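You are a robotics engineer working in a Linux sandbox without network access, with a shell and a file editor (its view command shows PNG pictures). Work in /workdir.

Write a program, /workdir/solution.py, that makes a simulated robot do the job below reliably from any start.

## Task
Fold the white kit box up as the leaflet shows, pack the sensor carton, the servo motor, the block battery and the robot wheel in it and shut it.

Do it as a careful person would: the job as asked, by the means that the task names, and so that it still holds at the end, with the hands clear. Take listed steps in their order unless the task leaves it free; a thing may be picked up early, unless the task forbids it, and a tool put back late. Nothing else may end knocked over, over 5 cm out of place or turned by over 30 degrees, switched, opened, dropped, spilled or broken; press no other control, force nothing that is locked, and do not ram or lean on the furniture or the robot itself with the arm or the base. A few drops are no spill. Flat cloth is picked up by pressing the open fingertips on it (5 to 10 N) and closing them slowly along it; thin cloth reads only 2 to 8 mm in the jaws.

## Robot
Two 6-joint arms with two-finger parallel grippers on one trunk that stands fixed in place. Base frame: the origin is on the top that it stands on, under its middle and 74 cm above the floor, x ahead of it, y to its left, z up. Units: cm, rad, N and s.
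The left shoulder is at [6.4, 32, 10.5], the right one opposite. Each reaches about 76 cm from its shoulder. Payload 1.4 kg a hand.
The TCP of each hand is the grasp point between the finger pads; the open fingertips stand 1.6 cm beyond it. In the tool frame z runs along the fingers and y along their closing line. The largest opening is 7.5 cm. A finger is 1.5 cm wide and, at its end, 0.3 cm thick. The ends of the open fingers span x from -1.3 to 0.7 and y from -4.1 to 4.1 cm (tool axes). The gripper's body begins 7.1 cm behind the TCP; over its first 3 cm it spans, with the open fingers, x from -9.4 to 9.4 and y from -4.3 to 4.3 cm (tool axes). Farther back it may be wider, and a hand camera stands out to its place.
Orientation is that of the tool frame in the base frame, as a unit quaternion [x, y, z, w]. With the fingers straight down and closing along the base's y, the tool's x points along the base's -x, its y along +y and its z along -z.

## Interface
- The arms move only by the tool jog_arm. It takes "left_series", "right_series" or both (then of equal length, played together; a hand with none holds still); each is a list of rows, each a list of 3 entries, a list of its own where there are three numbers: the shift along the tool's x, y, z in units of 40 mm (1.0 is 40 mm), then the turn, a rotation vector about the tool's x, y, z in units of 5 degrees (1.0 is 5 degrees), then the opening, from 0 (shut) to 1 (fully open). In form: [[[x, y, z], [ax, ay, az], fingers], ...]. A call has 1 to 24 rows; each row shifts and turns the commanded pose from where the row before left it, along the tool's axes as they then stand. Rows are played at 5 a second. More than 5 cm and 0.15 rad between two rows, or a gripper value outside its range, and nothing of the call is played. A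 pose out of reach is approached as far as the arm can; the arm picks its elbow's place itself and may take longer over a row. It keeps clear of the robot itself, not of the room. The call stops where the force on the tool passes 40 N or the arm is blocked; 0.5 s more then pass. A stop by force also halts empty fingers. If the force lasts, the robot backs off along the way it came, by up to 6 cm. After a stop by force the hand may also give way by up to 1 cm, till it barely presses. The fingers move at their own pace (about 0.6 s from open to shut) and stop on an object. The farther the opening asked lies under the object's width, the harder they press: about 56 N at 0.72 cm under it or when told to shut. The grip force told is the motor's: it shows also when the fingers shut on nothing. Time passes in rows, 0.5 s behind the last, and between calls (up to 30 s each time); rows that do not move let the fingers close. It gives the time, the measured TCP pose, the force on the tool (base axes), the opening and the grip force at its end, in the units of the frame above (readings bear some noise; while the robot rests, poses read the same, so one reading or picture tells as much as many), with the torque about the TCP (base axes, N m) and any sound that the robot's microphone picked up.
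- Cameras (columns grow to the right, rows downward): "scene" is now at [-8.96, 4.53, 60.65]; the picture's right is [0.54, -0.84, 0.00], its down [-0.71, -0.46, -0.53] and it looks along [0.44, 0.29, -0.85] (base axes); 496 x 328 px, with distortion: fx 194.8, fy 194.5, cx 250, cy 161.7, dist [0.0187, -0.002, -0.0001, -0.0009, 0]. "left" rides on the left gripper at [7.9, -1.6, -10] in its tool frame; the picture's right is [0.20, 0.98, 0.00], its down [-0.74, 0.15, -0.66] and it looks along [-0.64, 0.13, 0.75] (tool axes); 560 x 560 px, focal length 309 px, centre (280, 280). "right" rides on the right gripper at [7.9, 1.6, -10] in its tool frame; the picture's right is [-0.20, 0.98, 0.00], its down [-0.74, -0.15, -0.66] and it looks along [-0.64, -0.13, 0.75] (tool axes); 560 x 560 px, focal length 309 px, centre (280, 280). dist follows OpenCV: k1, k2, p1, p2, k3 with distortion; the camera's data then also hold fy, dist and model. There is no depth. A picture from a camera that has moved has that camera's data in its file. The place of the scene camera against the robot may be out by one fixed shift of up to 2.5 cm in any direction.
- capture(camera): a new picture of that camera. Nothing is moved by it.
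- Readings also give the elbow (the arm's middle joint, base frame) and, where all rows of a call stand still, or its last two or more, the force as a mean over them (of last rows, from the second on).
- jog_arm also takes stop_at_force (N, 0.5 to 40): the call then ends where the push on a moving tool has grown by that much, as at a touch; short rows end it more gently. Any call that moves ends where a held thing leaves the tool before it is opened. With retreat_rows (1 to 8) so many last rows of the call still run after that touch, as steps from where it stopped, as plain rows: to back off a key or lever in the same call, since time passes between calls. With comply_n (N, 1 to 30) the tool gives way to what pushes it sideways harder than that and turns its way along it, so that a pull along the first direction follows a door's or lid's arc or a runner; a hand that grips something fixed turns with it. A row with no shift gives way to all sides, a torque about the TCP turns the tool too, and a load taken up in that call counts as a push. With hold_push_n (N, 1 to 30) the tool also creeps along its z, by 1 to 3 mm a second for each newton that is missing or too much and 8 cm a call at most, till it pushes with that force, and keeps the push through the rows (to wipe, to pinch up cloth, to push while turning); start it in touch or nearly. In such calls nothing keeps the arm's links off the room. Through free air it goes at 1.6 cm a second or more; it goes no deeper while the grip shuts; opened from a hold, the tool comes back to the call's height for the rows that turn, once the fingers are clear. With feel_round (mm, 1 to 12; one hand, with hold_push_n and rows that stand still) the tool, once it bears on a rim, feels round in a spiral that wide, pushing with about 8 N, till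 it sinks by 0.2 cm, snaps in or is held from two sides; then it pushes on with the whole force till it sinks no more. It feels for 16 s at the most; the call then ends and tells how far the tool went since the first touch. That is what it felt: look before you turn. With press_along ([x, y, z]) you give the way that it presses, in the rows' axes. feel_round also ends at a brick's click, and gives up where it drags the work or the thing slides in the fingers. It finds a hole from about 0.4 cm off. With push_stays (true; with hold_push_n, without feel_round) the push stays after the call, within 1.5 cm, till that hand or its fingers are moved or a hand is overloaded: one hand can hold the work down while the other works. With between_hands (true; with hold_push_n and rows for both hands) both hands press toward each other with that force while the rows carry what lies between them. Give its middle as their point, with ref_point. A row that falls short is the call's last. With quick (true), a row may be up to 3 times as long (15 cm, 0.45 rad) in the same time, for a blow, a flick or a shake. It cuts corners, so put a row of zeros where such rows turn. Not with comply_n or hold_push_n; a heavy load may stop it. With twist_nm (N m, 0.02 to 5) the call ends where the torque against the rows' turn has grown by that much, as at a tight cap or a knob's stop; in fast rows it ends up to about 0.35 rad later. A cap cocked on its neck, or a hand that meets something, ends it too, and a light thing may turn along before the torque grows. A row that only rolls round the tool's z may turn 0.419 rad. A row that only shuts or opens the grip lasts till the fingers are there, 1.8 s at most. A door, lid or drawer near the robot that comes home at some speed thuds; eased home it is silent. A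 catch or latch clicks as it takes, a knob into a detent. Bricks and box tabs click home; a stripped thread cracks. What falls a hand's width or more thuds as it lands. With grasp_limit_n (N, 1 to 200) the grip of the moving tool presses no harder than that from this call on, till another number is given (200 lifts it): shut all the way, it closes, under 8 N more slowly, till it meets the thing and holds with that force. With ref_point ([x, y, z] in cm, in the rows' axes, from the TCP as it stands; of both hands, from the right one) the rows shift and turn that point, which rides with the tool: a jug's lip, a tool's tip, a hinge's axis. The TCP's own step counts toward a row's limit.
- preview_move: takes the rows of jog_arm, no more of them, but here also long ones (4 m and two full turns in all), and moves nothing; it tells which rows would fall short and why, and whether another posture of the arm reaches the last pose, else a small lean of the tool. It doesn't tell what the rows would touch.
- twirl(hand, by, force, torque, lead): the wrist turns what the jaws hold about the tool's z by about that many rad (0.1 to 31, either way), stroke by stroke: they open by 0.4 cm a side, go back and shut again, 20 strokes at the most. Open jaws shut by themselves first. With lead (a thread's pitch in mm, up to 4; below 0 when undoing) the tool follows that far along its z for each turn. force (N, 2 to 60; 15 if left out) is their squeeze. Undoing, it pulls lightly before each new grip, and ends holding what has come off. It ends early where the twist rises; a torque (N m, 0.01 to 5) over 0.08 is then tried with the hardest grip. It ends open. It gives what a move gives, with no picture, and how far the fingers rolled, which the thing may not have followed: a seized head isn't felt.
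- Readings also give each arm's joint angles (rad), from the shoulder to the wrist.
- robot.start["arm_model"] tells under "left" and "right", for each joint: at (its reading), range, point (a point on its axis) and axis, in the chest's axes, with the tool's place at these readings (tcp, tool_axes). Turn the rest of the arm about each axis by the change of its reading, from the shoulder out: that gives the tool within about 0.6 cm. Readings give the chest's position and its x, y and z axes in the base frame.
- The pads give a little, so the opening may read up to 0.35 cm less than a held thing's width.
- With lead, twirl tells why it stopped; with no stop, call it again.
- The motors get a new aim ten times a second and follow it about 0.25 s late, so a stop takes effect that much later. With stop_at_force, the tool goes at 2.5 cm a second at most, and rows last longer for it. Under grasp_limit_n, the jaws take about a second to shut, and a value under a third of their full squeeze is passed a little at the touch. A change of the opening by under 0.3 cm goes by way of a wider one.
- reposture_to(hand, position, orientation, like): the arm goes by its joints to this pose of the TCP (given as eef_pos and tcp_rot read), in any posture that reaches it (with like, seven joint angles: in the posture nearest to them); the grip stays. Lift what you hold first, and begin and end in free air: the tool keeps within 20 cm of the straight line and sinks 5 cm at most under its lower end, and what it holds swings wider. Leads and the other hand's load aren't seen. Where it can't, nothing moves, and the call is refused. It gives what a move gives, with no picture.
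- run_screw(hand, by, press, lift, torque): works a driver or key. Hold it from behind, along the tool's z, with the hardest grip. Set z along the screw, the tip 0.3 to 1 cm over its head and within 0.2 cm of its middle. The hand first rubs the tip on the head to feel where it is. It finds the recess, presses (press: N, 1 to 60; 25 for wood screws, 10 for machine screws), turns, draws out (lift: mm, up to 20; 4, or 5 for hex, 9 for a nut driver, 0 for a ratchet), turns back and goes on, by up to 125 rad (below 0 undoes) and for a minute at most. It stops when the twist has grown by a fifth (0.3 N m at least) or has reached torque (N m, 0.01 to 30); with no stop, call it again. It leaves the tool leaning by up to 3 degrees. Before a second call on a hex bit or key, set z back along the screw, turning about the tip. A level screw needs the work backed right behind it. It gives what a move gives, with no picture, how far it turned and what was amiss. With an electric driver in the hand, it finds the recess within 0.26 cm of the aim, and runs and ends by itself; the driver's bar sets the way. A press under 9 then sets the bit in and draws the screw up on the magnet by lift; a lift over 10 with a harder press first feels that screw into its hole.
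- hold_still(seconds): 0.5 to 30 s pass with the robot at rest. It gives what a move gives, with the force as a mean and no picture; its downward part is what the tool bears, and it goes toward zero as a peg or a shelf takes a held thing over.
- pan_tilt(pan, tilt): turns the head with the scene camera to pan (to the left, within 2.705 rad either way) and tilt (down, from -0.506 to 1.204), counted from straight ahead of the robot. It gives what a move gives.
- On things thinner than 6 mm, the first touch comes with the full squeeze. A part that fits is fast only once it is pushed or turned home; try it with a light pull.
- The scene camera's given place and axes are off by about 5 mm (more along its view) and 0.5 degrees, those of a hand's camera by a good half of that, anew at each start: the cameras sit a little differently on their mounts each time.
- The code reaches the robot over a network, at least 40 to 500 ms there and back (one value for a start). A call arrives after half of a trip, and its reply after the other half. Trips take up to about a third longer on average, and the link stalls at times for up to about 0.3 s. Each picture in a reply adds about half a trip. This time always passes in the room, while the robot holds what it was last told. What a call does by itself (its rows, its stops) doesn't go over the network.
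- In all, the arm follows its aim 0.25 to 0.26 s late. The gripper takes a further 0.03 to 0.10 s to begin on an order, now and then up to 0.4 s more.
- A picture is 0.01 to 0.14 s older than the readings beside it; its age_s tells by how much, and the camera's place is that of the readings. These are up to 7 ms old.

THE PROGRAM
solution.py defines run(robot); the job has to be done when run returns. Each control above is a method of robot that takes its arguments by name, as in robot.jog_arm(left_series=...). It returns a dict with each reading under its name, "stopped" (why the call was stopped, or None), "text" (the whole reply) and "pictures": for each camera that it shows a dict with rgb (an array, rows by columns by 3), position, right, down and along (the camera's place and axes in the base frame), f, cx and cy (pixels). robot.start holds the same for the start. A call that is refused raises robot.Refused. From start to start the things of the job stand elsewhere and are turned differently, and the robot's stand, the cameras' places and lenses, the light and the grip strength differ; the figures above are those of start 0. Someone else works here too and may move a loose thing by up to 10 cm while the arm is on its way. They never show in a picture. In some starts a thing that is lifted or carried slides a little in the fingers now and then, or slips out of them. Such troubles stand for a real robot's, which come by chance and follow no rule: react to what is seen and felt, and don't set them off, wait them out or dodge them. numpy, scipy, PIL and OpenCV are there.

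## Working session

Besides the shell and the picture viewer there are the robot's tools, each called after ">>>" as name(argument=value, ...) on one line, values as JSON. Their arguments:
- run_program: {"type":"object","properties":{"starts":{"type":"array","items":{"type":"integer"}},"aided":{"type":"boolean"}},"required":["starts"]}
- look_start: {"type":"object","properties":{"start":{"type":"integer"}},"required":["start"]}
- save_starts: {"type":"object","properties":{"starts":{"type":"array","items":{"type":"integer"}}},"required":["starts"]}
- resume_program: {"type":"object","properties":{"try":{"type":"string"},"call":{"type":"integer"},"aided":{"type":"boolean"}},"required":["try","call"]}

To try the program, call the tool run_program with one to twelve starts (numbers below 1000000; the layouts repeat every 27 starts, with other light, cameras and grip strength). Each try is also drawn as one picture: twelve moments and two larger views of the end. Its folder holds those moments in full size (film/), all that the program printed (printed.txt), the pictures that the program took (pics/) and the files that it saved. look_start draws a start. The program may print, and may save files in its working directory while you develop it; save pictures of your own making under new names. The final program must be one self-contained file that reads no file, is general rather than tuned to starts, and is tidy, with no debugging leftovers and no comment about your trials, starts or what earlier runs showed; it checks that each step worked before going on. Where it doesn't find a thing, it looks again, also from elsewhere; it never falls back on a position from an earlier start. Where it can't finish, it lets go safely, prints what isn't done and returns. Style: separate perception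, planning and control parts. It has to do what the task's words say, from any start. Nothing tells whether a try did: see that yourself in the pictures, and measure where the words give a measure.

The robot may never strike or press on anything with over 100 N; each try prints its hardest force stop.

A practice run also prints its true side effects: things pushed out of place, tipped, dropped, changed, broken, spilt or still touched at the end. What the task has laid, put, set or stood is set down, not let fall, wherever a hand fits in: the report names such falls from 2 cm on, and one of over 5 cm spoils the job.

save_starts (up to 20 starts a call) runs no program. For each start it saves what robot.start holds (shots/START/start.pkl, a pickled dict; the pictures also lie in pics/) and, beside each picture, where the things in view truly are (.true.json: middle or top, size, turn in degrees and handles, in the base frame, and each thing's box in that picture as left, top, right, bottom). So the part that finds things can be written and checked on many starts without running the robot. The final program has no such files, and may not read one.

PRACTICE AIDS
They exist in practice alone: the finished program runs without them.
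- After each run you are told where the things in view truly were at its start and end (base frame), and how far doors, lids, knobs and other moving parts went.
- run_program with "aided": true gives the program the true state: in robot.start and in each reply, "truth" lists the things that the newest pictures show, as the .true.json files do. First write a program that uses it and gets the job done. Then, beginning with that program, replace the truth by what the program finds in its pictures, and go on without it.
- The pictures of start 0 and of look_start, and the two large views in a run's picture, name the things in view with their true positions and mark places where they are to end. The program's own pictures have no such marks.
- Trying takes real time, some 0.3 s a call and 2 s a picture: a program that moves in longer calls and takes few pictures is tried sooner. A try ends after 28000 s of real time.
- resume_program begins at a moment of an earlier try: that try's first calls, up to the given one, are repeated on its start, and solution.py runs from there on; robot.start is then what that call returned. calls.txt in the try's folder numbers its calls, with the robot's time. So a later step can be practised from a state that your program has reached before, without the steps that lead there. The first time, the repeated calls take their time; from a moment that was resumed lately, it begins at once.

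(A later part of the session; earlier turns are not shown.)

```bash
cd /workdir && sed -n 341,660p src/e_job.py; cat src/f_run.py dev/harness.py; cat exp/all.py mk.sh
```

```text
        self.planner.forgive()
        self.estimate.box_may_have_moved(0.6, 0.04)
        self.estimate.expect(self.choice[2][0], 88, 4)
        self.survey(hand)
        self.note('slid', hand)

    def make_room(self, tasks):
        """Slides the box to where the first of these tasks, and as many as can be of the next ones, can be done."""
        if self.planner.worth_at(tasks[:1]):
            return
        self.check_tray(self.views_of(self.tray, (0,)))
        moves, best, tried = Moves(self.estimate, self.room), (0, None), 0
        for tried, node in enumerate(itertools.islice(moves.promising(tasks), 60)):
            worths = self.planner.worth_at(tasks, moves.poses[node])
            merit = len(worths) + max(min(worths, default=0), -1.5) / 2
            best = max(best, (merit, node), key=lambda pair: pair[0])
            if best[0] > len(tasks) + 0.25 - tried / 15 and best[1] is not None:
                break
        goal = best[1]
        self.note('goal %s %.1f %d' % (goal and moves.poses[goal] * [1, 1, 57.3], best[0], tried))
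        if goal is None:
            self.planner.lenience += 0.7
            return
        for _ in range(6):
            self.slide(moves.way_to(goal))
            moves = Moves(self.estimate, self.room)
            if moves.apart(moves.now, moves.poses[goal]) < 1.5:
                return

    # --- folding ---

    def lift_edge(self, task):
        task.press, task.squeeze, task.dip = task.EFFORTS[self.lifts[task.name] % len(task.EFFORTS)]
        self.lifts[task.name] += 1
        hand, (down, touch, firm, lift, leave) = self.begin(task)
        self.follow(hand, down)
        self.follow(hand, touch, 10)
        self.follow(hand, firm)
        self.follow(hand, firm[-1:], task.squeeze)
        self.note('touch', hand)
        self.follow(hand, lift)
        self.note('lifted', hand)
        self.end(hand, leave, task.outcome)

    def bend(self, task):
        """Follows a task's arc, and keeps the card bent for a while so that it springs back less."""
        hand, (*closer, arc, leave) = self.begin(task)
        for leg in closer:
            self.follow(hand, leg)
        (self.steer if closer else self.follow)(hand, arc)
        self.note('bent', hand)
        if task.dwell:
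            self.arms.wait(task.dwell)
            self.note('held', hand)
        self.end(hand, leave, task.outcome)

    def square(self, task):
        hand, (grip, _, leave) = self.begin(task)
        self.follow(hand, grip * 3, 40)
        self.arms.wait(4)
        self.note('gripped', hand)
        self.end(hand, leave, task.outcome)

    def roll_front(self, task):
        hand, (arc, shut) = self.begin(task)
        option, clicks = self.choice[2], self.arms.clicks
        self.follow(hand, arc)
        self.note('bent', hand)
        self.follow(hand, shut * 2, 200)
        self.note('shut', hand)
        pinch = shut[0]
        for _ in range(3):
            if self.arms.clicks > clicks or not 0.6 < self.arms.width(hand) < 1.6:
                break
            pinch = self.latch_front(hand, pinch, task.sequel(hand, option))
        latched = self.arms.clicks > clicks
        free = pinch.but(opening=3.0 if latched else FULL_OPENING)
        self.end(hand, [free] * 3 + between(free, from_above(free, 8), 2),
                 task.outcome if latched else {'front wall': (55, 15), 'wall top': (30, 15), 'inner wall': (65, 15)})

    def latch_front(self, hand, pinch, task):
        """Presses the wall top down with the other hand; the pinch is eased meanwhile, so that the inner wall can sink."""
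        other, clicks = OTHER[hand], self.arms.clicks
        self.let_go(other)
        self.park(other)
        choice = self.planner.choose(task)[1]
        if choice is None:
            return pinch
        better, (hover, over, above, last, press) = task.pinch(*choice[1]), way_into(choice[2])
        if not np.allclose(better.axes, pinch.axes):
            self.follow(hand, [pinch.but(opening=2.0)] * 2 + between(pinch.but(opening=2.0), better.but(opening=2.0), 0.7))
            self.follow(hand, [better] * 3)
        self.holding[hand], eased = better, better.but(opening=self.arms.width(hand) + 0.4)
        self.fly(other, hover)
        self.glide(other, [over, above])
        self.arms.settle(other)
        self.follow(other, [last])
        self.note('top', other)
        for force in (12, 22, 28):
            press = press.but(force=-force * (Z + 0.2 * X))
            self.follow(other, between(last, press))
            last = press
            if force > 20:
                rocked = better.but(axes=turn(Y, -0.2) @ better.axes)
                self.follow(hand, [eased] * 3 + [better] * 3)
                self.note('eased', hand)
                if force > 25 and self.arms.clicks < clicks + 2:
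                    self.follow(hand, between(better, rocked, 1, 0.04) + [rocked.but(opening=eased.opening)] * 2 + [eased] * 2 + [better] * 3)
                    self.note('rocked', hand)
        self.holding = {other: press}
        self.park(other)
        return better

    def lift_lid(self, task):
        hand, (grip, lift, leave) = self.begin(task)
        self.follow(hand, grip, 15)
        self.follow(hand, lift)
        self.note('bent', hand)
        self.end(hand, leave, task.outcome)

    def shut_lid(self, task):
        hand, (arc, lower, press, leave) = self.begin(task)
        self.follow(hand, arc)
        self.arms.wait(task.dwell)
        self.note('bent', hand)
        self.park(OTHER[hand])
        self.note('alone', hand)
        self.follow(hand, lower)
        self.note('lowered', hand)
        self.follow(hand, press)
        self.note('pressed', hand)
        self.end(hand, leave, task.outcome)

    def perform(self, task):
        actions = {EdgeLift: self.lift_edge, Overbend: self.bend, EarFold: self.bend, Square: self.square,
                   FrontRoll: self.roll_front, LidLift: self.lift_lid, LidSwing: self.bend, LidShut: self.shut_lid}
        actions[type(task)](task)

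    def attempt(self, action, *arguments):
        """Does an action; where an arm is stopped on the way or things have changed, it frees the hands and looks at the box anew."""
        if self.arms.reading['time'] > self.MOST_TIME:
            raise Failed('it takes too long')
        self.task, self.choice = None, (0, 'left', None)
        try:
            action(*arguments)
        except (Blocked, Changed) as trouble:
            self.note('BLOCKED ' + str(trouble)[:80])
            doubtful = self.task.outcome if self.task else {}
            if isinstance(trouble, Blocked):
                if self.task:
                    self.planner.distrust(self.task, *self.choice[1:], 0.8)
                for name in doubtful:
                    self.estimate.expect(name, self.angles[name], 12)
                self.withdraw()
            with contextlib.suppress(Blocked):
                self.put_back()
                self.survey(self.choice[1], doubtful)

    def fold_up(self, stages):
        """Does what is left of these stages, always the earliest first, moving the box where the hands do not reach."""
        moves, last = 0, None
        while due := [(i, name) for i, (names, kinds) in enumerate(stages) for name in names
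                      if any(kind.due(self.angles, name, self.tries[kinds, name]) for kind in kinds)]:
            stage, name = due[0]
            plans = [list(itertools.islice(agenda(self.angles, stages[stage:], name, self.tries), 4)) for i, name in due if i == stage]
            tasks = next((plan for plan in plans if self.planner.worth_at(plan[:1])), None)
            name, kinds = (tasks or plans[0])[0].name, stages[stage][1]
            self.tries[kinds, name] += bool(tasks)
            moves = 0 if tasks else moves + 1
            if self.tries[kinds, name] > 5 * len(kinds) + 2 or moves > 6:
                raise Failed(f'the {name if isinstance(name, str) else name[0]} ' + ('does not stay folded' if tasks else 'is out of reach'))
            self.note(f'== {type(tasks[0]).__name__ if tasks else "move"} {name}')
            if tasks:
                self.attempt(self.perform, tasks[0])
                if (kinds, name) != last:
                    self.planner.lenience, last = 0.0, (kinds, name)
            else:
                self.attempt(self.make_room, plans[0])

    # --- packing ---

    def pack_all(self):
        """Packs the parts in their order, and looks into the box at the end to see that all lie right."""
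        last_seen = dict.fromkeys(PARTS, self.tray)
        for _ in range(30):
            name = next((name for name in PARTS if name not in self.packed), None)
            if name is None and self.check_packed():
                return
            if name is not None:
                if name not in self.parts:
                    unknown = [other for other in PARTS if other not in self.parts and other not in self.packed]
                    self.attempt(self.find_parts, unknown, [last_seen[name]] + [self.estimate.origin] * (last_seen[name] is not self.tray))
                if name in self.parts:
                    last_seen[name] = self.parts[name].place
                    self.note('== pack ' + name)
                    self.attempt(self.pack, name)
        raise Failed('not all parts lie in the box')

    def check_packed(self):
        """Looks for all parts; those that show elsewhere than well inside the box have to be packed anew."""
        self.parts = {}
        self.attempt(self.find_parts, PARTS, [self.estimate.origin])
        self.parts = {name: part for name, part in self.parts.items() if not part.packed(self.estimate.origin, self.estimate.heading)}
        self.packed = set(PARTS) - set(self.parts)
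        return not self.parts

    def pack(self, name):
        """Takes a part up and sets it down in the box, or first moves the box to where that can be done."""
        part = self.parts[name]
        if part.packed(self.estimate.origin, self.estimate.heading) and np.linalg.norm(self.on_table(part.slot) - part.place) < 1.2:
            return self.packed.add(self.parts.pop(name).name)
        others = [other for other in self.parts.values() if other is not part]
        tasks = [Pack(self.angles, part, hand, self.planner.grips(hand, part, others)) for hand in HANDS]
        (worth, choice), task = max(((self.planner.choose(task), task) for task in tasks), key=lambda pair: (pair[0][0], len(pair[1].options)))
        if not task.options:
            raise Failed(f'the {name} is out of reach')
        if choice is None:
            return self.make_room([task])
        hand, option = choice[:2]
        self.choice, self.task = (worth, hand, option), task
        self.let_go(hand)
        self.park(OTHER[hand])
        if self.take(hand, part, option):
            self.set_down(hand, task, option)
            self.packed.add(name)

    def on_table(self, spot):
        return self.estimate.origin + self.estimate.heading @ [*spot, CARD]

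    def take(self, hand, part, option):
        """Takes a part up, unless a last look shows that it lies otherwise than planned."""
        self.fly(hand, from_above(self.at_part(part, option), 9))
        found = self.see_part(self.hand_view(hand), part.name)
        del self.parts[part.name]
        if found is None:
            return False
        moved, (part, turned) = np.linalg.norm(found[0] - part.place), part.seen_at(*found)
        if moved > 2.5 or turned > 0.25:
            self.parts[part.name] = part
            return False
        grip = self.at_part(part, option)
        self.glide(hand, [from_above(grip, 5), grip.shifted(2.2 * Z)])
        self.arms.settle(hand)
        self.glide(hand, [grip], 0.7)
        self.note('ready', hand)
        shut = grip.but(opening=part.across(option[0]) - 1.4)
        self.follow(hand, [shut] * 3, 25)
        self.note('taken', hand)
        if abs(self.arms.width(hand) + 0.2 - part.across(option[0])) > 0.65:
            raise Blocked(f'the {part.name} is not between the fingers')
        self.arms.carrying[hand] = part, option
        self.glide(hand, [from_above(shut, Pack.HEIGHT)])
        return True

    def set_down(self, hand, task, option):
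        (approach, down, leave), width = task.legs(*option), self.arms.width(hand)
        self.fly(hand, approach[0])
        self.confirm(hand)
        self.glide(hand, approach)
        self.arms.settle(hand)
        if self.arms.width(hand) < width - 0.7:
            self.arms.carrying.clear()
            raise Blocked(f'the {task.name} has slipped out')
        self.follow(hand, down)
        self.note('down', hand)
        self.arms.carrying.clear()
        self.follow(hand, leave[:-1] + between(*leave[-2:], 1.5), 200)

    def put_back(self):
        """Sets what a hand still carries down where it was taken."""
        for hand, (part, option) in list(self.arms.carrying.items()):
            free = self.at_part(part, option)
            shut = free.but(opening=self.arms.opening[hand])
            self.fly(hand, from_above(shut, Pack.HEIGHT))
            self.glide(hand, [shut.shifted(Z), shut], 1)
            self.arms.carrying.clear()
            self.follow(hand, [free] * 3 + between(free, from_above(free, 9), 1.5), 200)

    def at_part(self, part, option):
        heading = self.estimate.heading
        return part.grip(*option[:2]).seen_from((part.place - self.estimate.origin) @ heading, heading.T @ part.axes)

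    # --- the whole job ---

    def shut(self):
        """Shuts the lid, and sees that it stays shut with the hands clear."""
        while True:
            self.fold_up([STAGES[4], LAST_STAGE])
            self.park_both()
            self.arms.wait(10)
            self.estimate.expect('lid', self.angles['lid'], 6)
            self.survey(self.choice[1], ['lid'])
            if not LidShut.due(self.angles, 'lid', 0):
                return

    def prepare(self):
        self.scan_room()
        self.park_both()
        for hand in sorted(HANDS, key=lambda hand: -SIDE[hand] * self.estimate.origin[1]):
            self.calibrate(hand)

    def carry_out(self):
        steps = [('find the things', self.prepare), ('fold the box up', lambda: self.fold_up(STAGES)),
                 ('pack the parts', self.pack_all), ('shut the lid', self.shut)]
        try:
            while steps:
                steps[0][1]()
                del steps[0]
        except (Failed, Blocked) as trouble:
            print(f'Not done: {", ".join(name for name, _ in steps)} ({trouble}).')
            self.withdraw()
        for clear in (self.put_back, self.park_both):
            with contextlib.suppress(Blocked):
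                clear()


def run(robot):
    Job(robot).carry_out()


# ---------------------------------------------------------------- development harness
import pickle, time
np.set_printoptions(precision=2, suppress=True, linewidth=170)
RESUME = None
SHORT = {'bottom': 'b', 'front wall': 'FW', 'wall top': 'WT', 'inner wall': 'IW', 'back wall': 'BW', 'lid': 'LID', 'flap': 'FL'}
TRUE = {'front wall': 'front wall', 'wall top': 'wall top', 'inner wall': 'inner wall', 'back wall': 'back wall', 'lid': 'lid', 'flap': 'lid flap'}
for s_, n_ in ((1, 'right'), (-1, 'left')):
    for k_, t_, a_ in (('side', 'side', 'S'), ('front ear', 'front ear', 'fe'), ('back ear', 'back ear', 'be'), ('wing', 'lid wing', 'W')):
        TRUE[k_, s_] = n_ + ' ' + t_; SHORT[k_, s_] = a_ + '+-'[s_ < 0]

class Rec:
    def __init__(self, robot):
        self.r = robot; self.start = robot.start; self.Refused = robot.Refused; self.log = [('start', {}, dict(robot.start))]; self.states = {}
    def __getattr__(self, n):
        def f(**k):
            out = getattr(self.r, n)(**k); self.log.append((n, k, dict(out)))
            for key in out:
                if 'out of reach' in key or 'heard' in key: print('  !', key, out[key])
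            return out
        return f

class Dev(Job):
    CHEAT = False; MOST_TIME = 2150; CONTACTS = 0; VIEW = (20, 25, (0, 0, 3), 44); SHOW = ()
    def __init__(self, robot, sim=None):
        Job.__init__(self, robot); self.sim = sim; self.E = self.estimate; self.mem = {}; self.ims = []; self.shown = {}; self.seen = {}; self.choice = None
        if RESUME:
            st = pickle.loads(bytes.fromhex(RESUME)); vars(self.E).update(st['E']); vars(self.arms).update(st['arms']); self.mem = st['mem']
            self.holding = {h: Stop(**v) for h, v in st.get('holding', {}).items()}
        if sim:
            self.room.walls = np.array([[0, -1, 55.]]); self.room.table_edges = np.array([[-1, 0, 47.]]); self.look('left'); self.tray = np.array([30., 70, 0]); self.check_tray = self.views_of = lambda *a: None
    def mark(self, name):
        if self.sim: return
        self.robot.states[name] = (len(self.robot.log) - 1, pickle.dumps(dict(E={k: v for k, v in vars(self.E).items() if k != 'last_fit'}, mem=self.mem,
            holding={h: vars(s) for h, s in self.holding.items()}, arms={k: v for k, v in vars(self.arms).items() if k not in ('robot', 'estimate', 'reading', 'carrying')})))
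    def things(self): return {t['name'].replace('white kit box ', ''): t for t in self.robot.log[-1][2].get('truth', [])}
    def true_angles(self):
        if self.sim: A = self.sim.angles(); return {k: A[v] for k, v in TRUE.items()}
        T = self.things(); self.seen.update({k: T[v]['now'] for k, v in TRUE.items() if v in T}); return self.seen
    def look(self, hand):
        if self.sim:
            o, B = self.sim.true_box(); self.E.place_box([*o[:2], np.arctan2(B[1, 0], B[0, 0])], .1, .01); self.E.angles.update(self.true_angles())
            self.E.angle_spread = {k: 0.7 for k in HINGES}; return True
        before = {k: v for k, v in vars(self.E).items() if k != 'last_fit'}; before = pickle.dumps(before)
        ok = Job.look(self, hand); f = self.E.last_fit; T = self.true_angles(); self.fresh = {k for k, v in TRUE.items() if v in self.things()}
        self.robot.states.setdefault('looks', []).append((len(self.robot.log) - 1, hand, before, dict(T)))
        off = ' '.join('%s%.0f~%.0f(%.0f)' % (SHORT[k], self.angles[k], self.E.angle_spread[k], a) for k, a in T.items() if k in self.fresh and abs(a - self.angles[k]) > 3.5)
        if off or not ok: print('  look', hand[0], ok, f and '%.0f %.2f' % (f.weight, f.support), off)
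        if self.CHEAT: self.E.angles.update(T)
        return ok
    STEP = 0
    def follow(self, hand, stops, grip_limit=None):
        if not self.STEP or len(stops) < 14 or grip_limit: return Job.follow(self, hand, stops, grip_limit)
        for i in range(0, len(stops), self.STEP): Job.follow(self, hand, stops[i:i + self.STEP]); self.note('step', hand)
    def tip(self, hand, finger=0):
        p, R = self.arms.pose(hand); return (p + R @ fingertip(finger, self.arms.width(hand)) - self.E.origin) @ self.E.heading
    def note(self, tag, hand=None):
        if tag.startswith('steer') and int(tag.split()[1].split('/')[0])%4: return
        out = '%-7s t%.0f ' % (tag, self.arms.reading['time'])
        if tag == 'ready' and self.choice:
            out += '[%.1f %s %s] ' % (self.choice[0], self.choice[1][0], ' '.join(str(np.round(o, 1)[:2] if isinstance(o, np.ndarray) else SHORT.get(o, o)) for o in self.choice[2]))
            for h, s in self.holding.items(): out += 'hold %s lean %.0f ' % (s.place[:2], np.degrees(np.arccos(-s.axes[2, 2])))
        elif hand:
            t = self.tip(hand); out += '%s F%s w%.2f ' % (t.round(1), (self.arms.push(hand, self.E.origin + self.E.heading @ t) @ self.E.heading).round(0), self.arms.width(hand))
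        if tag in ('touch', 'lifted'): out += '%s %s g%.0f ' % (self.tip(hand, 1).round(1), self.tip(hand, -1).round(1), self.arms.reading[hand + '_gripper_force'])
        A = dict(self.true_angles()) or dict(self.angles); out += ' '.join('%s%.0f' % (SHORT[k] + '=', a) for k, a in A.items() if abs(a - self.shown.get(k, 0)) > 1.4)
        self.shown.update({k: a for k, a in A.items() if abs(a - self.shown.get(k, 0)) > 1.4})
        if self.sim:
            o, B = self.sim.true_box(); m = (o - self.E.origin) @ self.E.heading; a = np.degrees(to_rotvec(B @ self.E.heading.T))
            if np.abs(m).max() > .15 or np.abs(a).max() > 1: out += ' box %s %s' % (m.round(1), a.round(0))
            if self.sim.hits: out += ' HITS %s' % self.sim.hits; self.sim.hits = {}
            if self.CONTACTS: out += ' | ' + ', '.join('%s/%s %.0f' % (a, b, f) for (a, b), f in self.sim.contacts().items() if f > self.CONTACTS and 'table' not in a + b and 'bottom' not in a + b).replace('right', 'r').replace('left', 'l').replace('finger', 'f')
            if tag in self.SHOW: self.ims.append(self.sim.render(*self.VIEW, label=tag))
        elif 'white kit box' in self.things():
            b = self.things()['white kit box']; b = (b['centre'], b['yaw'], b['tilt'])
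            if b != self.shown.get('box'): out += ' box %s %s t%s' % b; self.shown['box'] = b
        if tag in ('slid', 'end'): out += ' est %s' % (self.E.x[36:] * [1, 1, 57.3]).round(1)
        print(out)

def run(robot):
    rec = Rec(robot)
    try: main(Dev(rec))
    finally:
        pickle.dump(rec.log, open('log.pkl', 'wb')); pickle.dump(rec.states, open('states.pkl', 'wb'))

def why(d, task, top=3):
    out = []; P = d.planner; panels = raised_panels([task.still])
    for cost, option, stops in task.paths:
        tcp, axes, opening, force = (np.array([getattr(s, k) for s in stops]) for k in ('tcp', 'axes', 'opening', 'force'))
        for hand in HANDS:
            q, m = P.reach(hand, tcp, axes, force); c, r = arm_balls(hand, q, opening); k = BLADE_BALLS
            g = [m, d.room.fixed_clearance(c[0, :, k:], r[k:]), body_clearance(hand, c, r).min(0), d.room.box_clearance(c[0, :, task.touching:], r[task.touching:], panels)]
            out.append((round(min(x.min() for x in g), 1), hand, option, [(round(float(x.min()), 1), int(x.argmin())) for x in g], len(stops), q[0, m.argmin()]))
    for o in sorted(out, key=lambda o: -o[0])[:top]: print(*o)

def main(d):
    import sys, traceback; sys.stdout=open('out.txt','w',1)
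    try: d.carry_out()
    except Exception as e: print('STOP',repr(e)[:150],[(f.name,f.lineno) for f in traceback.extract_tb(e.__traceback__)][-5:])
    d.note('end')
#!/bin/bash
cat src/[a-e]_*.py dev/harness.py "$@" > solution.py; python3 -m py_compile solution.py
```

```bash
cd /workdir && cat src/b_zscene.py; cat tools/lib.py tools/o.sh tools/ed.py; ls tools exp; ls runs | tail -15
```

```text
# ------------------------------------------------------------------------------------------------------
# The table and what stands on it, as the head camera shows them
# ------------------------------------------------------------------------------------------------------

TABLE_HEIGHT = 74
TRAY_SIZE, TRAY_FLOOR = np.array([20, 19.5, 1.2]), 0.4
LEAFLET = np.array([(9.65, -21, 0), (9.65, 21, 0), (0, 21, 26.5), (0, -21, 26.5), (-9.65, -21, 0), (-9.65, 21, 0)])

# Each thing's hue, how far it may be off, and its least saturation.
COLOURS = {'sensor carton': (23, 9, 0.43), 'servo motor': (222, 25, 0.33), 'block battery': (0, 12, 0.33), 'robot wheel': (47, 11, 0.38),
           'tray': (130, 45, 0.25)}


def look_up(view, image, points):
    """An image's values where these points show; NaN where they do not."""
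    local = (points - view.position) @ view.axes
    pixels = view.pixels(local)
    values = nearest(image, pixels)
    values[~view.sees(pixels) | (local[..., 2] < 3)] = np.nan
    return values


def coloured(view, name):
    """Where a picture has the colour of this thing, with the cast of the light taken out."""
    rgb = cv2.GaussianBlur(view.rgb.astype(np.float32), (0, 0), 0.6) + 3
    plain = rgb[(rgb[..., 1] < 1.1 * rgb[..., 0]) & (rgb[..., 1] > 45) & (rgb[..., 0] < 250)]
    cast = plain / plain[:, 1:2]
    cast = np.median(cast[cast[:, 2] >= np.percentile(cast[:, 2], 60)], 0)
    hue, saturation, value = cv2.split(cv2.cvtColor((rgb / cast).astype(np.float32), cv2.COLOR_RGB2HSV))
    middle, reach, least = COLOURS[name]
    return (abs((hue - middle + 180) % 360 - 180) < reach) & (saturation > least) & (value > 28) & (view.hidden == 0)


def ground_grid(x, y, step):
    return np.stack(np.meshgrid(np.arange(*x, step), np.arange(*y, step), [0.0], indexing='ij'), -1)[:, :, 0]


def table_edges(views):
    """The four edges of the table, each as a, b, c with a x + b y + c the distance inside it."""
    grid = ground_grid((-110, 111), (-110, 111), 1.0)
    tints_and_brightness = np.array([[1, 1, 0], [0, -1, 1], [-1, 0, 0]])
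    top = np.ma.median(np.ma.masked_invalid([look_up(view, log_colours(view, 1.0), grid) @ tints_and_brightness for view in views]), 0)
    under_robot = top[(abs(grid[..., 0] - 8) < 12) & (abs(grid[..., 1]) < 34) & ~top.mask[..., 0]].data
    offset = (top - np.median(under_robot[under_robot[:, 0] < np.median(under_robot[:, 0])], 0)).filled(0)
    gain = np.clip(1.6 - np.linalg.norm(offset[..., :2], axis=-1) / 0.07, -0.6, offset[..., 2] < 0.3) * ~top.mask[..., 0] - 0.15

    def best_sides(degrees):
        sums = cv2.integral(cv2.warpAffine(gain, cv2.getRotationMatrix2D((110, 110), -degrees, 1), gain.shape))
        sides = np.array([100, 125, 90, 130])
        for k in [0, 1, 2, 3] * 3:
            tried = np.tile(sides, (105, 1))
            tried[:, k] = 114 + np.arange(105) if k % 2 else 106 - np.arange(105)
            totals = sums[tried[:, 1], tried[:, 3]] - sums[tried[:, 0], tried[:, 3]] - sums[tried[:, 1], tried[:, 2]] + sums[tried[:, 0], tried[:, 2]]
            sides = tried[totals.argmax()]
        return totals.max(), degrees, sides - 110.5

    _, degrees, sides = max(map(best_sides, np.arange(-45.0, 45.0)), key=lambda found: found[0])
    return np.array([np.r_[sign * level(degrees + quarter)[:2], -sign * side] for sign, quarter, side in zip((1, -1, 1, -1), (0, 0, 90, 90), sides)])


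def beyond(edge, edges, views):
    """Whether a 'wall', a 'bench' or the 'floor' lies beyond an edge of the table, told by parallax."""
    grid = ground_grid((-120, 121), (-120, 121), 1.0).reshape(-1, 3)
    inside = grid[:, :2] @ edges[:, :2].T + edges[:, 2]
    strip = grid[(abs(grid[:, :2] @ edge[:2] + edge[2] + 19) < 15) & (np.sort(inside, 1)[:, 1] > 5)]
    details = [(log_colours(view, 1.5) - log_colours(view, 5)).mean(2) for view in views]
    planes = {'wall': [(np.r_[edge[:2], 0], edge[2] + gap) for gap in (-2, 1, 4)], 'bench': [(Z, 0), (Z, -4)], 'floor': [(Z, TABLE_HEIGHT)]}

    def agreement(normal, offset):
        pairs = []
        for a, b in itertools.permutations(range(len(views)), 2):
            eye = views[a].position
            points = eye - (strip - eye) * ((eye @ normal + offset) / ((strip - eye) @ normal))[:, None]
            pairs.append([look_up(views[a], details[a], strip), look_up(views[b], details[b], points)])
        pairs = np.tanh(np.hstack(pairs) / 0.02)
        pairs = pairs[:, np.isfinite(pairs).all(0)]
        return np.corrcoef(pairs)[0, 1] if pairs.shape[1] > 500 else 0

    scores = {kind: max(agreement(*plane) for plane in options) for kind, options in planes.items()}
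    scores['wall'] = max(scores['wall'] + 0.1, 0.3)
    return max(scores, key=scores.get)


def outline(corners, spacing):
    """Points round a flat convex polygon, and the ways out of it."""
    rows = []
    for a, b in zip(corners, np.roll(corners, -1, 0)):
        n, along = max(round(np.linalg.norm(b - a) / spacing), 1), unit(b - a)
        out = a - corners.mean(0)
        rows += [(a + (b - a) * (k + 0.5) / n, unit(out - along * (out @ along))) for k in range(n)]
    return np.swapaxes(rows, 0, 1)


def silhouette(angles, eye):
    """Points round the box where, seen from the eye, the table shows beside it, and the ways out there."""
    placed = fold(angles)
    points, ways = np.hstack([outline(PANELS[name].outline @ R[:, :2].T + t + CARD / 2 * R[:, 2], 2.5) for name, (R, t) in placed.items()])
    normals = np.vstack([[R[:, 2]] * outline(PANELS[name].outline, 2.5).shape[1] for name, (R, _) in placed.items()])
    ray = unit(points - eye)
    along = np.cross(normals, ways)
    across = unit(np.cross(ray, along))
    ways = np.where(abs(normals[:, 2:]) > 0.9, ways, across * np.sign((across * ways).sum(1))[:, None])
    behind = [eye + (points + gap * ways - eye) * 1.6 for gap in (-0.8, 0.4, 1.2)]
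    keep = covered(behind[0], eye, placed) & ~covered(behind[1], eye, placed) & ~covered(behind[2], eye, placed)
    return points[keep], ways[keep]


def match_outline(views, images, points, ways, poses):
    """The pose (x, y, heading), near one of these, at which the images fall most clearly across an outline; and how clearly, up to 1."""
    rng = np.random.default_rng(0)

    def scores(poses, gap, stride):
        pairs = np.array([points - gap * ways, points + gap * ways])[:, None, ::stride]
        placed = pairs @ np.swapaxes(turn(Z, poses[:, 2]), 1, 2) + (poses * [1, 1, 0])[:, None]
        falls = np.tanh([np.subtract(*look_up(view, image, placed)) for view, image in zip(views, images)])
        seen = np.isfinite(falls).sum(0)
        return (np.nansum(falls, 0) / np.maximum(seen, 1)).mean(1)

    stride = max(len(points) // 30, 1)
    poses = poses[np.argsort(-np.concatenate([scores(chunk, 2.0, stride) for chunk in np.array_split(poses, len(poses) // 1000 + 1)]))]
    for keep, gap, spread in ((60, 1.5, 1.0), (20, 1.0, 0.6), (6, 0.7, 0.3), (2, 0.6, 0.15)):
        tried = poses[:keep, None] + rng.normal(0, spread, (keep, 40, 3)) * [1, 1, 0.06] * (np.arange(40) > 0)[:, None]
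        values = scores(tried.reshape(-1, 3), gap, 1).reshape(keep, -1)
        order = np.argsort(-values.max(1))
        poses = tried[order, values.argmax(1)[order]]
    return poses[0], values.max()


def poses_on(edges, x, y, headings, margin, step=2.5):
    places = ground_grid(x, y, step).reshape(-1, 3)
    places = places[(places[:, :2] @ edges[:, :2].T + edges[:, 2]).min(1) > margin]
    return (places[:, None] + np.outer(np.radians(headings), Z)).reshape(-1, 3)


def brightness(views):
    return [log_colours(view, 1.0).mean(2) / 0.15 for view in views]


def find_box(views, angles, edges, near=None):
    """The box's pose and how clearly it shows: anywhere before the robot, or near a pose where it was."""
    if near is None:
        poses, eye = poses_on(edges, (2, 50), (-45, 46), np.arange(0, 360, 7.5), 0), 60 * Z
    else:
        poses = poses_on(edges, near[0] + np.array([-15, 16]), near[1] + np.array([-15, 16]), np.degrees(near[2]) + np.arange(-48, 49, 6), -5, 2.0)
        eye = (views[0].position - near * [1, 1, 0]) @ turn(Z, near[2])
    return match_outline(views, brightness(views), *silhouette(angles, eye), poses)


def find_leaflet(views, edges):
    """The corners of the leaflet, which stands like a tent, and how clearly it shows."""
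    points, ways = outline(LEAFLET[:4], 4.0)
    foot = points[points[:, 2] == 0]
    points, ways = np.vstack([points[len(foot):], foot, foot + Y]), np.vstack([ways[len(foot):], [X] * 2 * len(foot)])
    poses = poses_on(edges, (-70, 90), (-90, 90), np.arange(0, 360, 7.5), 3, 3.0)
    poses = poses[(turn(Z, poses[:, 2])[:, :2, 0] * unit(poses[:, :2])).sum(1) < 0.2]
    pose, clarity = match_outline(views, brightness(views), points, ways, poses)
    return set_at(LEAFLET, pose), clarity


def set_at(points, pose):
    return points @ turn(Z, pose[2]).T + pose * [1, 1, 0]


def block(size, middle=(0, 0)):
    return np.array(list(itertools.product((-0.5, 0.5), (-0.5, 0.5), (0, 1)))) * size + [*middle, 0]


def find_tray(views, edges, near=None):
    """The tray's pose and how clearly it shows."""
    images = [cv2.GaussianBlur(3 * coloured(view, 'tray').astype(np.float32), (0, 0), 1.0) for view in views]
    x, y = ((-30, 80), (-95, 95)) if near is None else near[:2, None] + [-14, 15]
    return match_outline(views, images, *outline(block(TRAY_SIZE)[[1, 3, 7, 5]], 2.5), poses_on(edges, x, y, np.arange(0, 90, 10), 5))


# ------------------------------------------------------------------------------------------------------
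# The parts
# ------------------------------------------------------------------------------------------------------

# What has the part's colour, as convex bodies in the part's own frame.
LOOKS = {'sensor carton': [block((5.4, 3.6, 1.8))], 'servo motor': [block((3.95, 3.5, 2), (0, -0.3)), block((5.3, 0.3, 2), (0, 0.55))],
         'block battery': [block((3.25, 2.55, 1.7), (-0.6, 0))], 'robot wheel': [np.array([1.65 * level(a) + 1.8 * Z for a in range(0, 360, 20)])]}


def filled(mask, gap):
    mask = cv2.morphologyEx(mask.astype(np.uint8), cv2.MORPH_CLOSE, np.ones((gap, gap)))
    return cv2.drawContours(mask, cv2.findContours(mask, cv2.RETR_EXTERNAL, cv2.CHAIN_APPROX_SIMPLE)[0], -1, 1, -1)


def spot_part(views, name, edges):
    """Roughly where a part's colour shows on the table, or None."""
    grid, layers = ground_grid((-30, 80), (-95, 95), 0.5), []
    for view in views:
        layers.append(look_up(view, filled(coloured(view, name), 3).astype(np.float32), grid + 2 * Z))
    share = np.nansum(layers, 0) / np.maximum(np.isfinite(layers).sum(0), 1) * ((grid[..., :2] @ edges[:, :2].T + edges[:, 2]).min(-1) > 2)
    share = cv2.GaussianBlur(share, (0, 0), 2.5) - 1.2 * cv2.GaussianBlur(share, (0, 0), 9)
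    return grid.reshape(-1, 3)[share.argmax()] + TRAY_FLOOR * Z if share.max() > 0.15 else None


def fit_part(view, name, near):
    """The place and the yaw of a part that stands near this place, and the share of its picture that this explains."""
    colour = cv2.morphologyEx(coloured(view, name).astype(np.uint8), cv2.MORPH_OPEN, np.ones((3, 3)))
    around = view.project(near + block((9, 9, 2)))
    low, high = np.clip([around.min(0), around.max(0)], 0, view.size).astype(int)
    crop = np.s_[low[1]:high[1], low[0]:high[0]]
    if not colour[crop].any():
        return near, 0.0, 0.0
    labels = cv2.connectedComponents(filled(colour[crop], 7))[1]
    seen, shown = labels == np.bincount(labels.ravel())[1:].argmax() + 1, view.hidden[crop] == 0

    def overlap(pose):
        drawn = np.zeros(seen.shape, np.uint8)
        for body in LOOKS[name]:
            pixels = view.project(body @ turn(Z, pose[2]).T + [*pose[:2], near[2]]) - low
            cv2.fillConvexPoly(drawn, cv2.convexHull((16 * pixels).astype(np.int32)), 1, shift=4)
        return (drawn & seen).sum() / max(((drawn & shown) | seen).sum(), 0.7 * drawn.sum(), 1)

    def climb(pose):
        for size in (0.6, 0.6, 0.3, 0.3, 0.15, 0.15, 0.07, 0.04):
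            for step in np.diag([size, size, size / 2]):
                pose = max((pose, pose + step, pose - step), key=overlap)
        return pose

    pose = max((climb(np.r_[near[:2], yaw]) for yaw in np.arange(0, 6.2, np.pi / 4)), key=overlap)
    place, axes = np.r_[pose[:2], near[2]], turn(Z, pose[2])
    if name == 'block battery':
        cap, foot = nearest(log_colours(view, 1.5).max(2), view.project(place + np.array([(1.6, 0, 1.7), (-2.8, 0, 1.7)]) @ axes.T))
        if foot < cap:
            return place - 1.2 * axes[:, 0], pose[2] + np.pi, overlap(pose)
    return place, pose[2], overlap(pose)
import os; os.environ["OMP_NUM_THREADS"]=os.environ["OPENBLAS_NUM_THREADS"]="1"
import glob,pickle
_src=''.join(open(f).read() for f in sorted(glob.glob('/workdir/src/[a-e]_*.py'))+['/workdir/dev/harness.py']); open('/tmp/libsrc.py','w').write(_src)
exec(compile(_src,'/tmp/libsrc.py','exec'))
def load(run):
    d=glob.glob('/workdir/runs/%s'%run)[0]; return pickle.load(open(d+'/log.pkl','rb')),pickle.load(open(d+'/states.pkl','rb'))
def estimate_at(states,call):
    E=Estimate(); c=[l for l in states['looks'] if l[0]>=call] or states['looks'][-1:]; vars(E).update(pickle.loads(c[0][2])); return E
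def show(log,states,calls):
    for i in calls:
        n,k,r=log[i]
        if 'time' not in r: print(i,n,k); continue
        E=estimate_at(states,i); o=''
        for h in HANDS:
            if h+'_series' not in k and n=='jog_arm' and not r['stopped']: continue
            q=inverse(h,np.array(r[h+'_eef_pos']),Rotation.from_quat(r[h+'_tcp_rot']).as_matrix())[0]; p,R=E.true_pose(h,q)
            o+=' %s n%d tip%s F%s w%.2f g%.0f'%(h[0],len(k.get(h+'_series',[])),((p+R@fingertip(0,0)-E.origin)@E.heading).round(2),(np.array(r[h+'_ft_force'])@E.heading).round(0),r[h+'_gripper_width'],r[h+'_gripper_force'])
        print(i,n[:3],'t%.1f'%r['time'],o,r.get('heard') or '',(r['stopped'] or '')[:200])
#!/bin/bash
# o.sh RUN START [from] [to] [grep -v pattern]
grep -vE "^steer|look . True|^touch|^gripped${5:+|$5}" runs/$1_start$2/out.txt | sed -E 's/ +/ /g; s/\. /  /g; s/ +/ /g; s/ t0$//; s/\[ /[/g; s/, 0\.[12]\]/]/; s/ w-?0\.0[0-9]//; s/, approached as far as the arm can//' | cut -c1-150 | awk -v a=${3:-0} -v b=${4:-99999} '{ if (match($0,/ t[0-9]+( |$)/)) { x=substr($0,RSTART+2,RLENGTH-2)+0; if (x>t) t=x } if (t>=a && t<=b) print }'
def sub(path, old, new, count=1):
    s = open(path).read(); assert old in s, (path, old[:60]); open(path, 'w').write(s.replace(old, new, count))
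def cut(path, start, end, new):
    s = open(path).read(); a = s.index(start); b = s.index(end, a) if end else len(s); open(path, 'w').write(s[:a] + new + s[b:])
exp:
all.py
c1.py
c2.py
e1.py
e2.py
e3.py
e4.py
e5.py
e6.py
f1.py
g1.py
lib.py
p1.py
p2.py
p3.py
p4.py
p5.py
p6.py
probe.py
probe2.py
q1.py
q2.py
q3.py
r1.py
r2.py
r3.py
roll.py
s1.py
scan.py
t.py
t2.py

tools:
ba.py
brief.py
calls.py
ed.py
fits.pkl
fits.py
keep.py
lag.py
latch.py
lib.py
logs.py
map.py
mont.py
o.sh
rect.py
relook.py
resume.py
scan.py
selfcol.py
showfit.py
src.py
tips.py
044_start46
044_start48
044_start52
045_start54
045_start55
045_start57
045_start61
045_start64
045_start65
045_start67
045_start69
045_start73
045_start74
045_start75
045_start79
```

```bash
cd /workdir && tools/o.sh 045 65 | cut -c1-200 | head -150
```

```text
room [6 106 80 44.] box [20.75 -8.88 245.13] 0.77 tray [19.02 -56.42] 0.67 leaflet [53.15 -18.05] 0.61 t0 
== EdgeLift ('side', 1) t93 box [20.4, -8.3] -25.0
ready t98 [1.5 r -1 0 0] 
lifted t108 [-0.2 8.9 1.2] F[-0 -5 -18.] w5.13 [-0.2 6.6 0.1] [-0.2 11.2 2.3] g0 S+=14 box [20.3, -8.2] -25.0
left t113 [0.5 8.6 11.2] F[0 -1 2.] box [20.2, -8.2] -25.0
== Overbend ('side', 1) t113 
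ready t135 [2.0 r 180 18 30] hold [2 -5.] lean 15 
bent t151 [0.1 4.8 2.4] F[-7 -7 -18.] S+=144 be+=-19 fe+=-19 box [19.8, -7.7] -23.0
held t174 [0.1 4.5 1.8] F[-4 -6 -11.] S+=156 be+=-62 fe+=-62 box [19.8, -7.6] -23.0
left t179 [-0.2 11.7 13.7] F[0 -0 1.] S+=93 be+=-33 fe+=-33
== EdgeLift ('side', -1) t179 
ready t194 [1.1 r 1 0 -3.5] 
lifted t204 [-3.5 -9 1.4] F[-0 4 -20.] w5.64 [-3.5 -11.5 2.7] [-3.5 -6.5 0.1] g11 S-=40 box [19.6, -7.5] -23.0
left t210 [-8.7 -7.3 9.9] F[0 0 -0.] S-=16 box [19.9, -7.6] -23.0
== move ('side', -1) t210 
goal [18 2 10.] 4.1 5 t210 
ready t232 [1.4 r S+ -1 0] 
slid t248 [2.3 -7.4 14.3] F[-0 0 -1.] S+=90 box [18.2, 1.9] 99.0 t0 est [17.6 1.8 369.2]
== Overbend ('side', -1) t248 
ready t271 [2.4 r 180 28 0] hold [-4 0.] lean 30 box [18.2, 1.9] 99.0
bent t281 [-0.8 -5.9 2.1] F[0 7 -9.] S-=138 be-=-6 fe-=-6
held t304 [-0.8 -5.8 2 ] F[0 7 -9.] S-=139 be-=-10 fe-=-10
left t309 [-2.3 -9.2 13.8] F[-0 -0 0.] S-=83 be-=-0 fe-=-0
== EdgeLift inner wall t309 
ready t321 [0.9 l 1 -5 1.6] box [18.2, 1.9] 99.0
lifted t332 [11.6 1.8 1.1] F[-5 1 -18.] w4.96 [13.8 1.9 2.4] [9.5 1.7 -0.2] g0 
left t338 [10.7 -5.4 13.2] F[-1 1 1.] box [18.3, 1.9] 99.0
== EdgeLift inner wall t338 
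ready t346 [0.6 l 1 -5 1.6] 
lifted t356 [12.3 1.8 1.1] F[-8 1 -18.] w5.15 [14.5 1.9 2.5] [10.2 1.8 -0.3] g4 WT=15 IW=29 box [18.3, 1.7] 101.0
left t362 [11.6 0.2 11.6] F[-1 1 3.] WT=1 IW=8 box [18.2, 1.7] 101.0
== EdgeLift inner wall t362 
ready t372 [0.8 l 1 0 1.6] 
lifted t382 [12.4 1.4 1 ] F[-6 -0 -18.] w5.31 [14.7 1.4 2.3] [10 1.3 -0.2] g9 WT=11 IW=40
left t387 [8.1 4.9 14.8] F[-1 1 1.] WT=1 IW=15 box [18.1, 1.7] 101.0
== EarFold ('front ear', 1) t387 
ready t408 [1.9 l -15 [5 0.]] hold [-4 0.] lean 30 S+=84 fe+=-40 box [18.1, 1.7] 101.0
bent t413 [1.7 8.1 0.8] F[-0 1 -1.] S+=82 fe+=-34
left t419 [4.2 5.7 12 ] F[0 -0 1.] 
== EarFold ('front ear', -1) t419 
ready t444 [1.6 r -15 [-10 15.]] hold [-4 5.] lean 15 box [18.2, 1.7] 101.0
bent t448 [2 -7.3 1.1] F[-0 -1 -1.] S-=71 fe-=172
left t455 [10.1 -5.9 11.6] F[-0 -0 2.] fe-=90
== move ('back ear', 1) t455 
goal [16 -8 230.02] 3.8 18 t455 
ready t481 [1.4 r S+ -1 0] 
slid t498 [-1.1 2.3 14.3] F[0 1 3.] box [16.3, -8.3] -40.0 t0 est [15.7 -8.3 230.5]
== EarFold ('back ear', -1) t498 
ready t520 [1.0 l -15 [20 -15.]] hold [9 -4.] lean 15 
bent t525 [-2.6 -7.7 1 ] F[2 -1 -1.] S-=75 be-=172
left t532 [-9.7 -9.2 9.5] F[-0 0 1.] be-=89
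== move ('back ear', 1) t532 
goal [28 12 280.02] 2.7 24 t532 
ready t573 [1.1 l S+ 1 -15] 
slid t585 [-6.4 4 8.3] F[-1 -0 1.] fe+=-21 box [28.6, 11.8] 9.0 t0 est [27.9 12 279.1]
== EarFold ('back ear', 1) t585 
ready t606 [2.1 l 15 [5 -15.]] hold [9 -4.] lean 30 S+=89 be+=-35
bent t611 [-1.7 8.1 1.6] F[0 1 -1.] S+=81
left t625 [-3.1 -3.3 13.6] F[-0 0 2.] 
== Square ('side', 1) t625 
ready t636 [1.2 l S+ 1 0] box [28.6, 11.9] 9.0
left t648 [-4.8 6.7 17.7] F[0 -1 3.] 
== Square ('side', -1) t648 
ready t657 [1.5 l S- 1 0] 
left t668 [2.1 -11.1 10 ] F[-0 -1 6.] S-=84
== EarFold ('back ear', 1) t668 
ready t688 [2.0 l 15 [-10 0.]] hold [9 -4.] lean 30 S+=86 be+=-37
bent t692 [-1.5 8.1 1.3] F[0 1 -0.] S+=81 be+=-34
left t698 [-7.4 -4.5 10.8] F[-0 -0 0.] 
== FrontRoll front wall t698 
ready t724 [1.1 r 1 0 28 0] hold [-4 0.] lean 42 box [28.7, 12.0] 8.0
bent t733 [6.5 -0.7 4.6] F[-2 0 -13.] w2.27 FW=78 WT=22 IW=100 S-=87 fe-=88 fe+=-32
shut t735 [6.5 -0.8 4.7] F[-1 0 -10.] w1.23 FW=84 WT=6 IW=125 S-=90 fe+=-36 box [28.7, 12.0] 8.0
top t754 [6.7 4.9 5.9] F[1 -0 -2.] FW=50 WT=12 IW=107 S+=83 be+=-31 S-=87 fe-=85 fe+=-34 box [29.9, 15.2] 9.0
eased t759 [5.2 1.2 5.1] F[-1 1 -7.] IW=111 S-=91 fe-=92 box [30.0, 15.3] 8.0
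eased t762 [5 1.2 5.1] F[-1 1 -7.] fe-=96
rocked t766 [5.5 1.6 5.1] F[-2 1 -9.] 
left t777 [4.5 -8.9 12 ] F[0 -1 -0.] FW=43 WT=8 IW=83 S-=84 fe-=88 box [29.9, 15.4] 8.0
== move front wall t777 
goal [28 8 240.02] 0.8 53 t777 
ready t817 [1.5 l S- 1 0] 
slid t826 [-1.1 -5.4 14.9] F[-0 -0 1.] box [28.7, 8.0] -31.0 t0 est [28.1 8.1 239.8]
== FrontRoll front wall t826 
ready t850 [1.0 r -1 0 40 0] hold [-4 0.] lean 42 box [28.7, 7.9] -31.0
bent t860 [5.6 0.2 2 ] F[-4 -0 -3.] w2.24 FW=90 WT=20 IW=132 S+=84 S-=88 fe-=90 fe+=-63 box [28.8, 7.8] -30.0
shut t862 [6.4 0.2 2 ] F[1 -0 1.] w0.81 WT=54 IW=125 box [28.8, 7.8] -30.0
top t880 [6.2 8.3 8.4] F[7 -4 -3.] WT=56 IW=123 BW=2 S+=89 be+=-34 S-=89 fe+=-78 box [28.5, 7.4, 1.5] -34.0 t10
eased t885 [6.4 -1 3.6] F[-3 3 0.] w0.88 WT=44 IW=128 BW=0 be+=-31 fe+=-75 box [28.1, 8.2] -36.0
eased t888 [6.3 -0.7 4 ] F[-3 3 -2.] w0.89 WT=41 IW=130 S+=88 S-=92 box [28.2, 8.2] -36.0
rocked t892 [6.2 -0.6 4.3] F[-2 3 -4.] w0.91 WT=34 IW=132 S+=85 fe+=-67 box [28.1, 8.4] -36.0
top t907 [7.3 5 5.9] F[1 1 0.] WT=42 IW=130 S+=80 be+=-34 fe+=-55 box [28.1, 9.4, 0.4] -30.0 t1
eased t912 [5.3 -0.5 4.5] F[0 3 -4.] w0.88 WT=67 IW=110 S+=84 S-=90 fe+=-59 box [28.3, 9.4] -31.0
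eased t915 [5.3 -0.5 4.5] F[0 3 -4.] w0.90 WT=71 IW=104 box [28.3, 9.4] -31.0
rocked t919 [5.3 -0.1 4.6] F[0 1 -4.] w0.89 IW=108 S-=92 box [28.4, 9.5] -32.0
top t934 [7.3 4.9 5.4] F[0 1 2.] WT=68 IW=112 fe+=-63 box [28.4, 9.6] -30.0 t1
eased t939 [5.1 -0.1 4.6] F[1 1 -4.] w0.91 WT=70 IW=110 fe+=-65 box [28.5, 9.6] -31.0
eased t942 [5.1 -0.2 4.5] F[2 2 -4.] w0.92 WT=72 IW=108 box [28.5, 9.7] -31.0
 ! heard click, click
rocked t945 [4.9 -0.1 4.6] F[1 1 -4.] w0.91 WT=85 IW=96 fe+=-66 box [28.6, 9.7] -31.0
left t957 [4.1 6.4 13.9] F[1 0 4.] fe+=-63
== EdgeLift ('wing', -1) t957 
ready t973 [0.6 l -1 0 0] 
lifted t984 [-19.1 -8 1.3] F[1 4 -21.] w5.53 [-19.1 -5.6 0 ] [-19.1 -10.5 2.6] g9 W-=52 box [28.6, 9.7] -30.0
left t989 [-15.2 -8.8 12.4] F[2 1 2.] W-=22
== EdgeLift flap t989 
ready t1000 [1.5 l 1 0 0] 
lifted t1012 [-23.2 0.1 1 ] F[4 -0 -20.] w4.96 [-25.4 0.1 2.1] [-21 0.1 -0.2] g0 FL=10
left t1016 [-18.2 -2 13.4] F[1 -0 0.] 
== EdgeLift flap t1016 
ready t1028 [1.4 l 1 0 -3.5] 
lifted t1038 [-23.7 3.6 0.6] F[5 -0 -21.] w4.99 [-26 3.6 1.6] [-21.4 3.6 -0.3] g0 FL=48 box [28.5, 9.7] -31.0
left t1043 [-22.9 3.2 11.2] F[1 -0 0.] FL=20 box [28.5, 9.6] -30.0
== move ('wing', 1) t1043 
goal [14 16 130.01] 4.3 2 t1043 
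ready t1067 [1.3 l S+ -1 0] 
slid t1081 [-4.4 5.8 10.5] F[-0 0 12.] S+=88 fe+=-67 box [15.2, 16.1] -140.0 t0 est [14.6 16.2 130.6]
== EdgeLift ('wing', 1) t1081 
ready t1092 [1.5 l -1 0 0] 
lifted t1103 [-18.4 7.5 1 ] F[-1 -4 -20.] w5.83 [-18.4 4.8 -0.2] [-18.4 10.1 2.3] g12 W+=49
left t1108 [-15.7 9.3 7.3] F[-1 -1 13.] W+=21 box [15.2, 16.1] -140.0
== Overbend ('wing', 1) t1108 
ready t1127 [2.4 r 0 18 0] hold [-17.5 -4.5] lean 15 
bent t1138 [-19.4 5.2 0.4] F[-1 -1 -9.] W+=172
held t1150 [-19.4 5.1 0.4] F[-1 -1 -9.] 
left t1156 [-15.3 7.9 13.7] F[-1 2 3.] W+=103
== Overbend ('wing', -1) t1156 
ready t1179 [2.1 l 45 28 -30] hold [-17.5 0 ] lean 30 
bent t1193 [-19.8 -7.8 0.1] F[-0 8 -4.] 
held t1206 [-19.8 -7.8 0.1] F[-0 8 -4.] WT=83
left t1211 [-10.8 -8 14.1] F[1 -2 11.] W-=60
== Overbend ('wing', -1) t1211 
ready t1232 [2.2 l 45 8 -15] hold [-21 0.] lean 30 
bent t1242 [-19.4 -6.1 0.4] F[1 3 -2.] W-=172
held t1254 [-19.4 -6.1 0.4] F[1 3 -2.] 
left t1260 [-11.2 -4.4 14.6] F[3 -2 11.] W-=103
== Overbend flap t1260 
ready t1282 [2.2 r 180 18 15] hold [-13.5 0 ] lean 30 box [15.6, 15.5] -140.0
bent t1290 [-21.5 0 0.5] F[3 -3 -13.] FL=172
held t1303 [-21.5 0 0.5] F[3 -3 -13.] box [15.7, 15.5] -140.0
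left t1310 [-19.1 11.1 12.4] F[0 1 3.] FL=103
== LidLift back wall t1310 
ready t1340 [1.4 r -1 -40 -55] hold [0 -5.] lean 15 box [16.0, 15.1] -140.0
bent t1344 [-12.7 -7.5 9.9] F[2 2 4.] w0.25 BW=51 box [16.1, 15.1] -140.0
left t1349 [-13.3 -0.2 9.7] F[-1 1 2.] BW=17
== move back wall t1349 
goal [26 2 90.01] 1.1 3 t1349 box [16.2, 15.2] -140.0
ready t1380 [1.5 l S+ -1 0] box [16.3, 15.2] -140.0
slid t1390 [-2.2 6.4 12 ] F[1 2 9.] box [26.8, 1.8] 179.0 t0 est [26.2 1.7 89.5]
== LidSwing back wall t1390 
ready t1414 [1.6 r 135 0 42 0] hold [2 5.] lean 15 box [26.8, 1.8] 179.0
```

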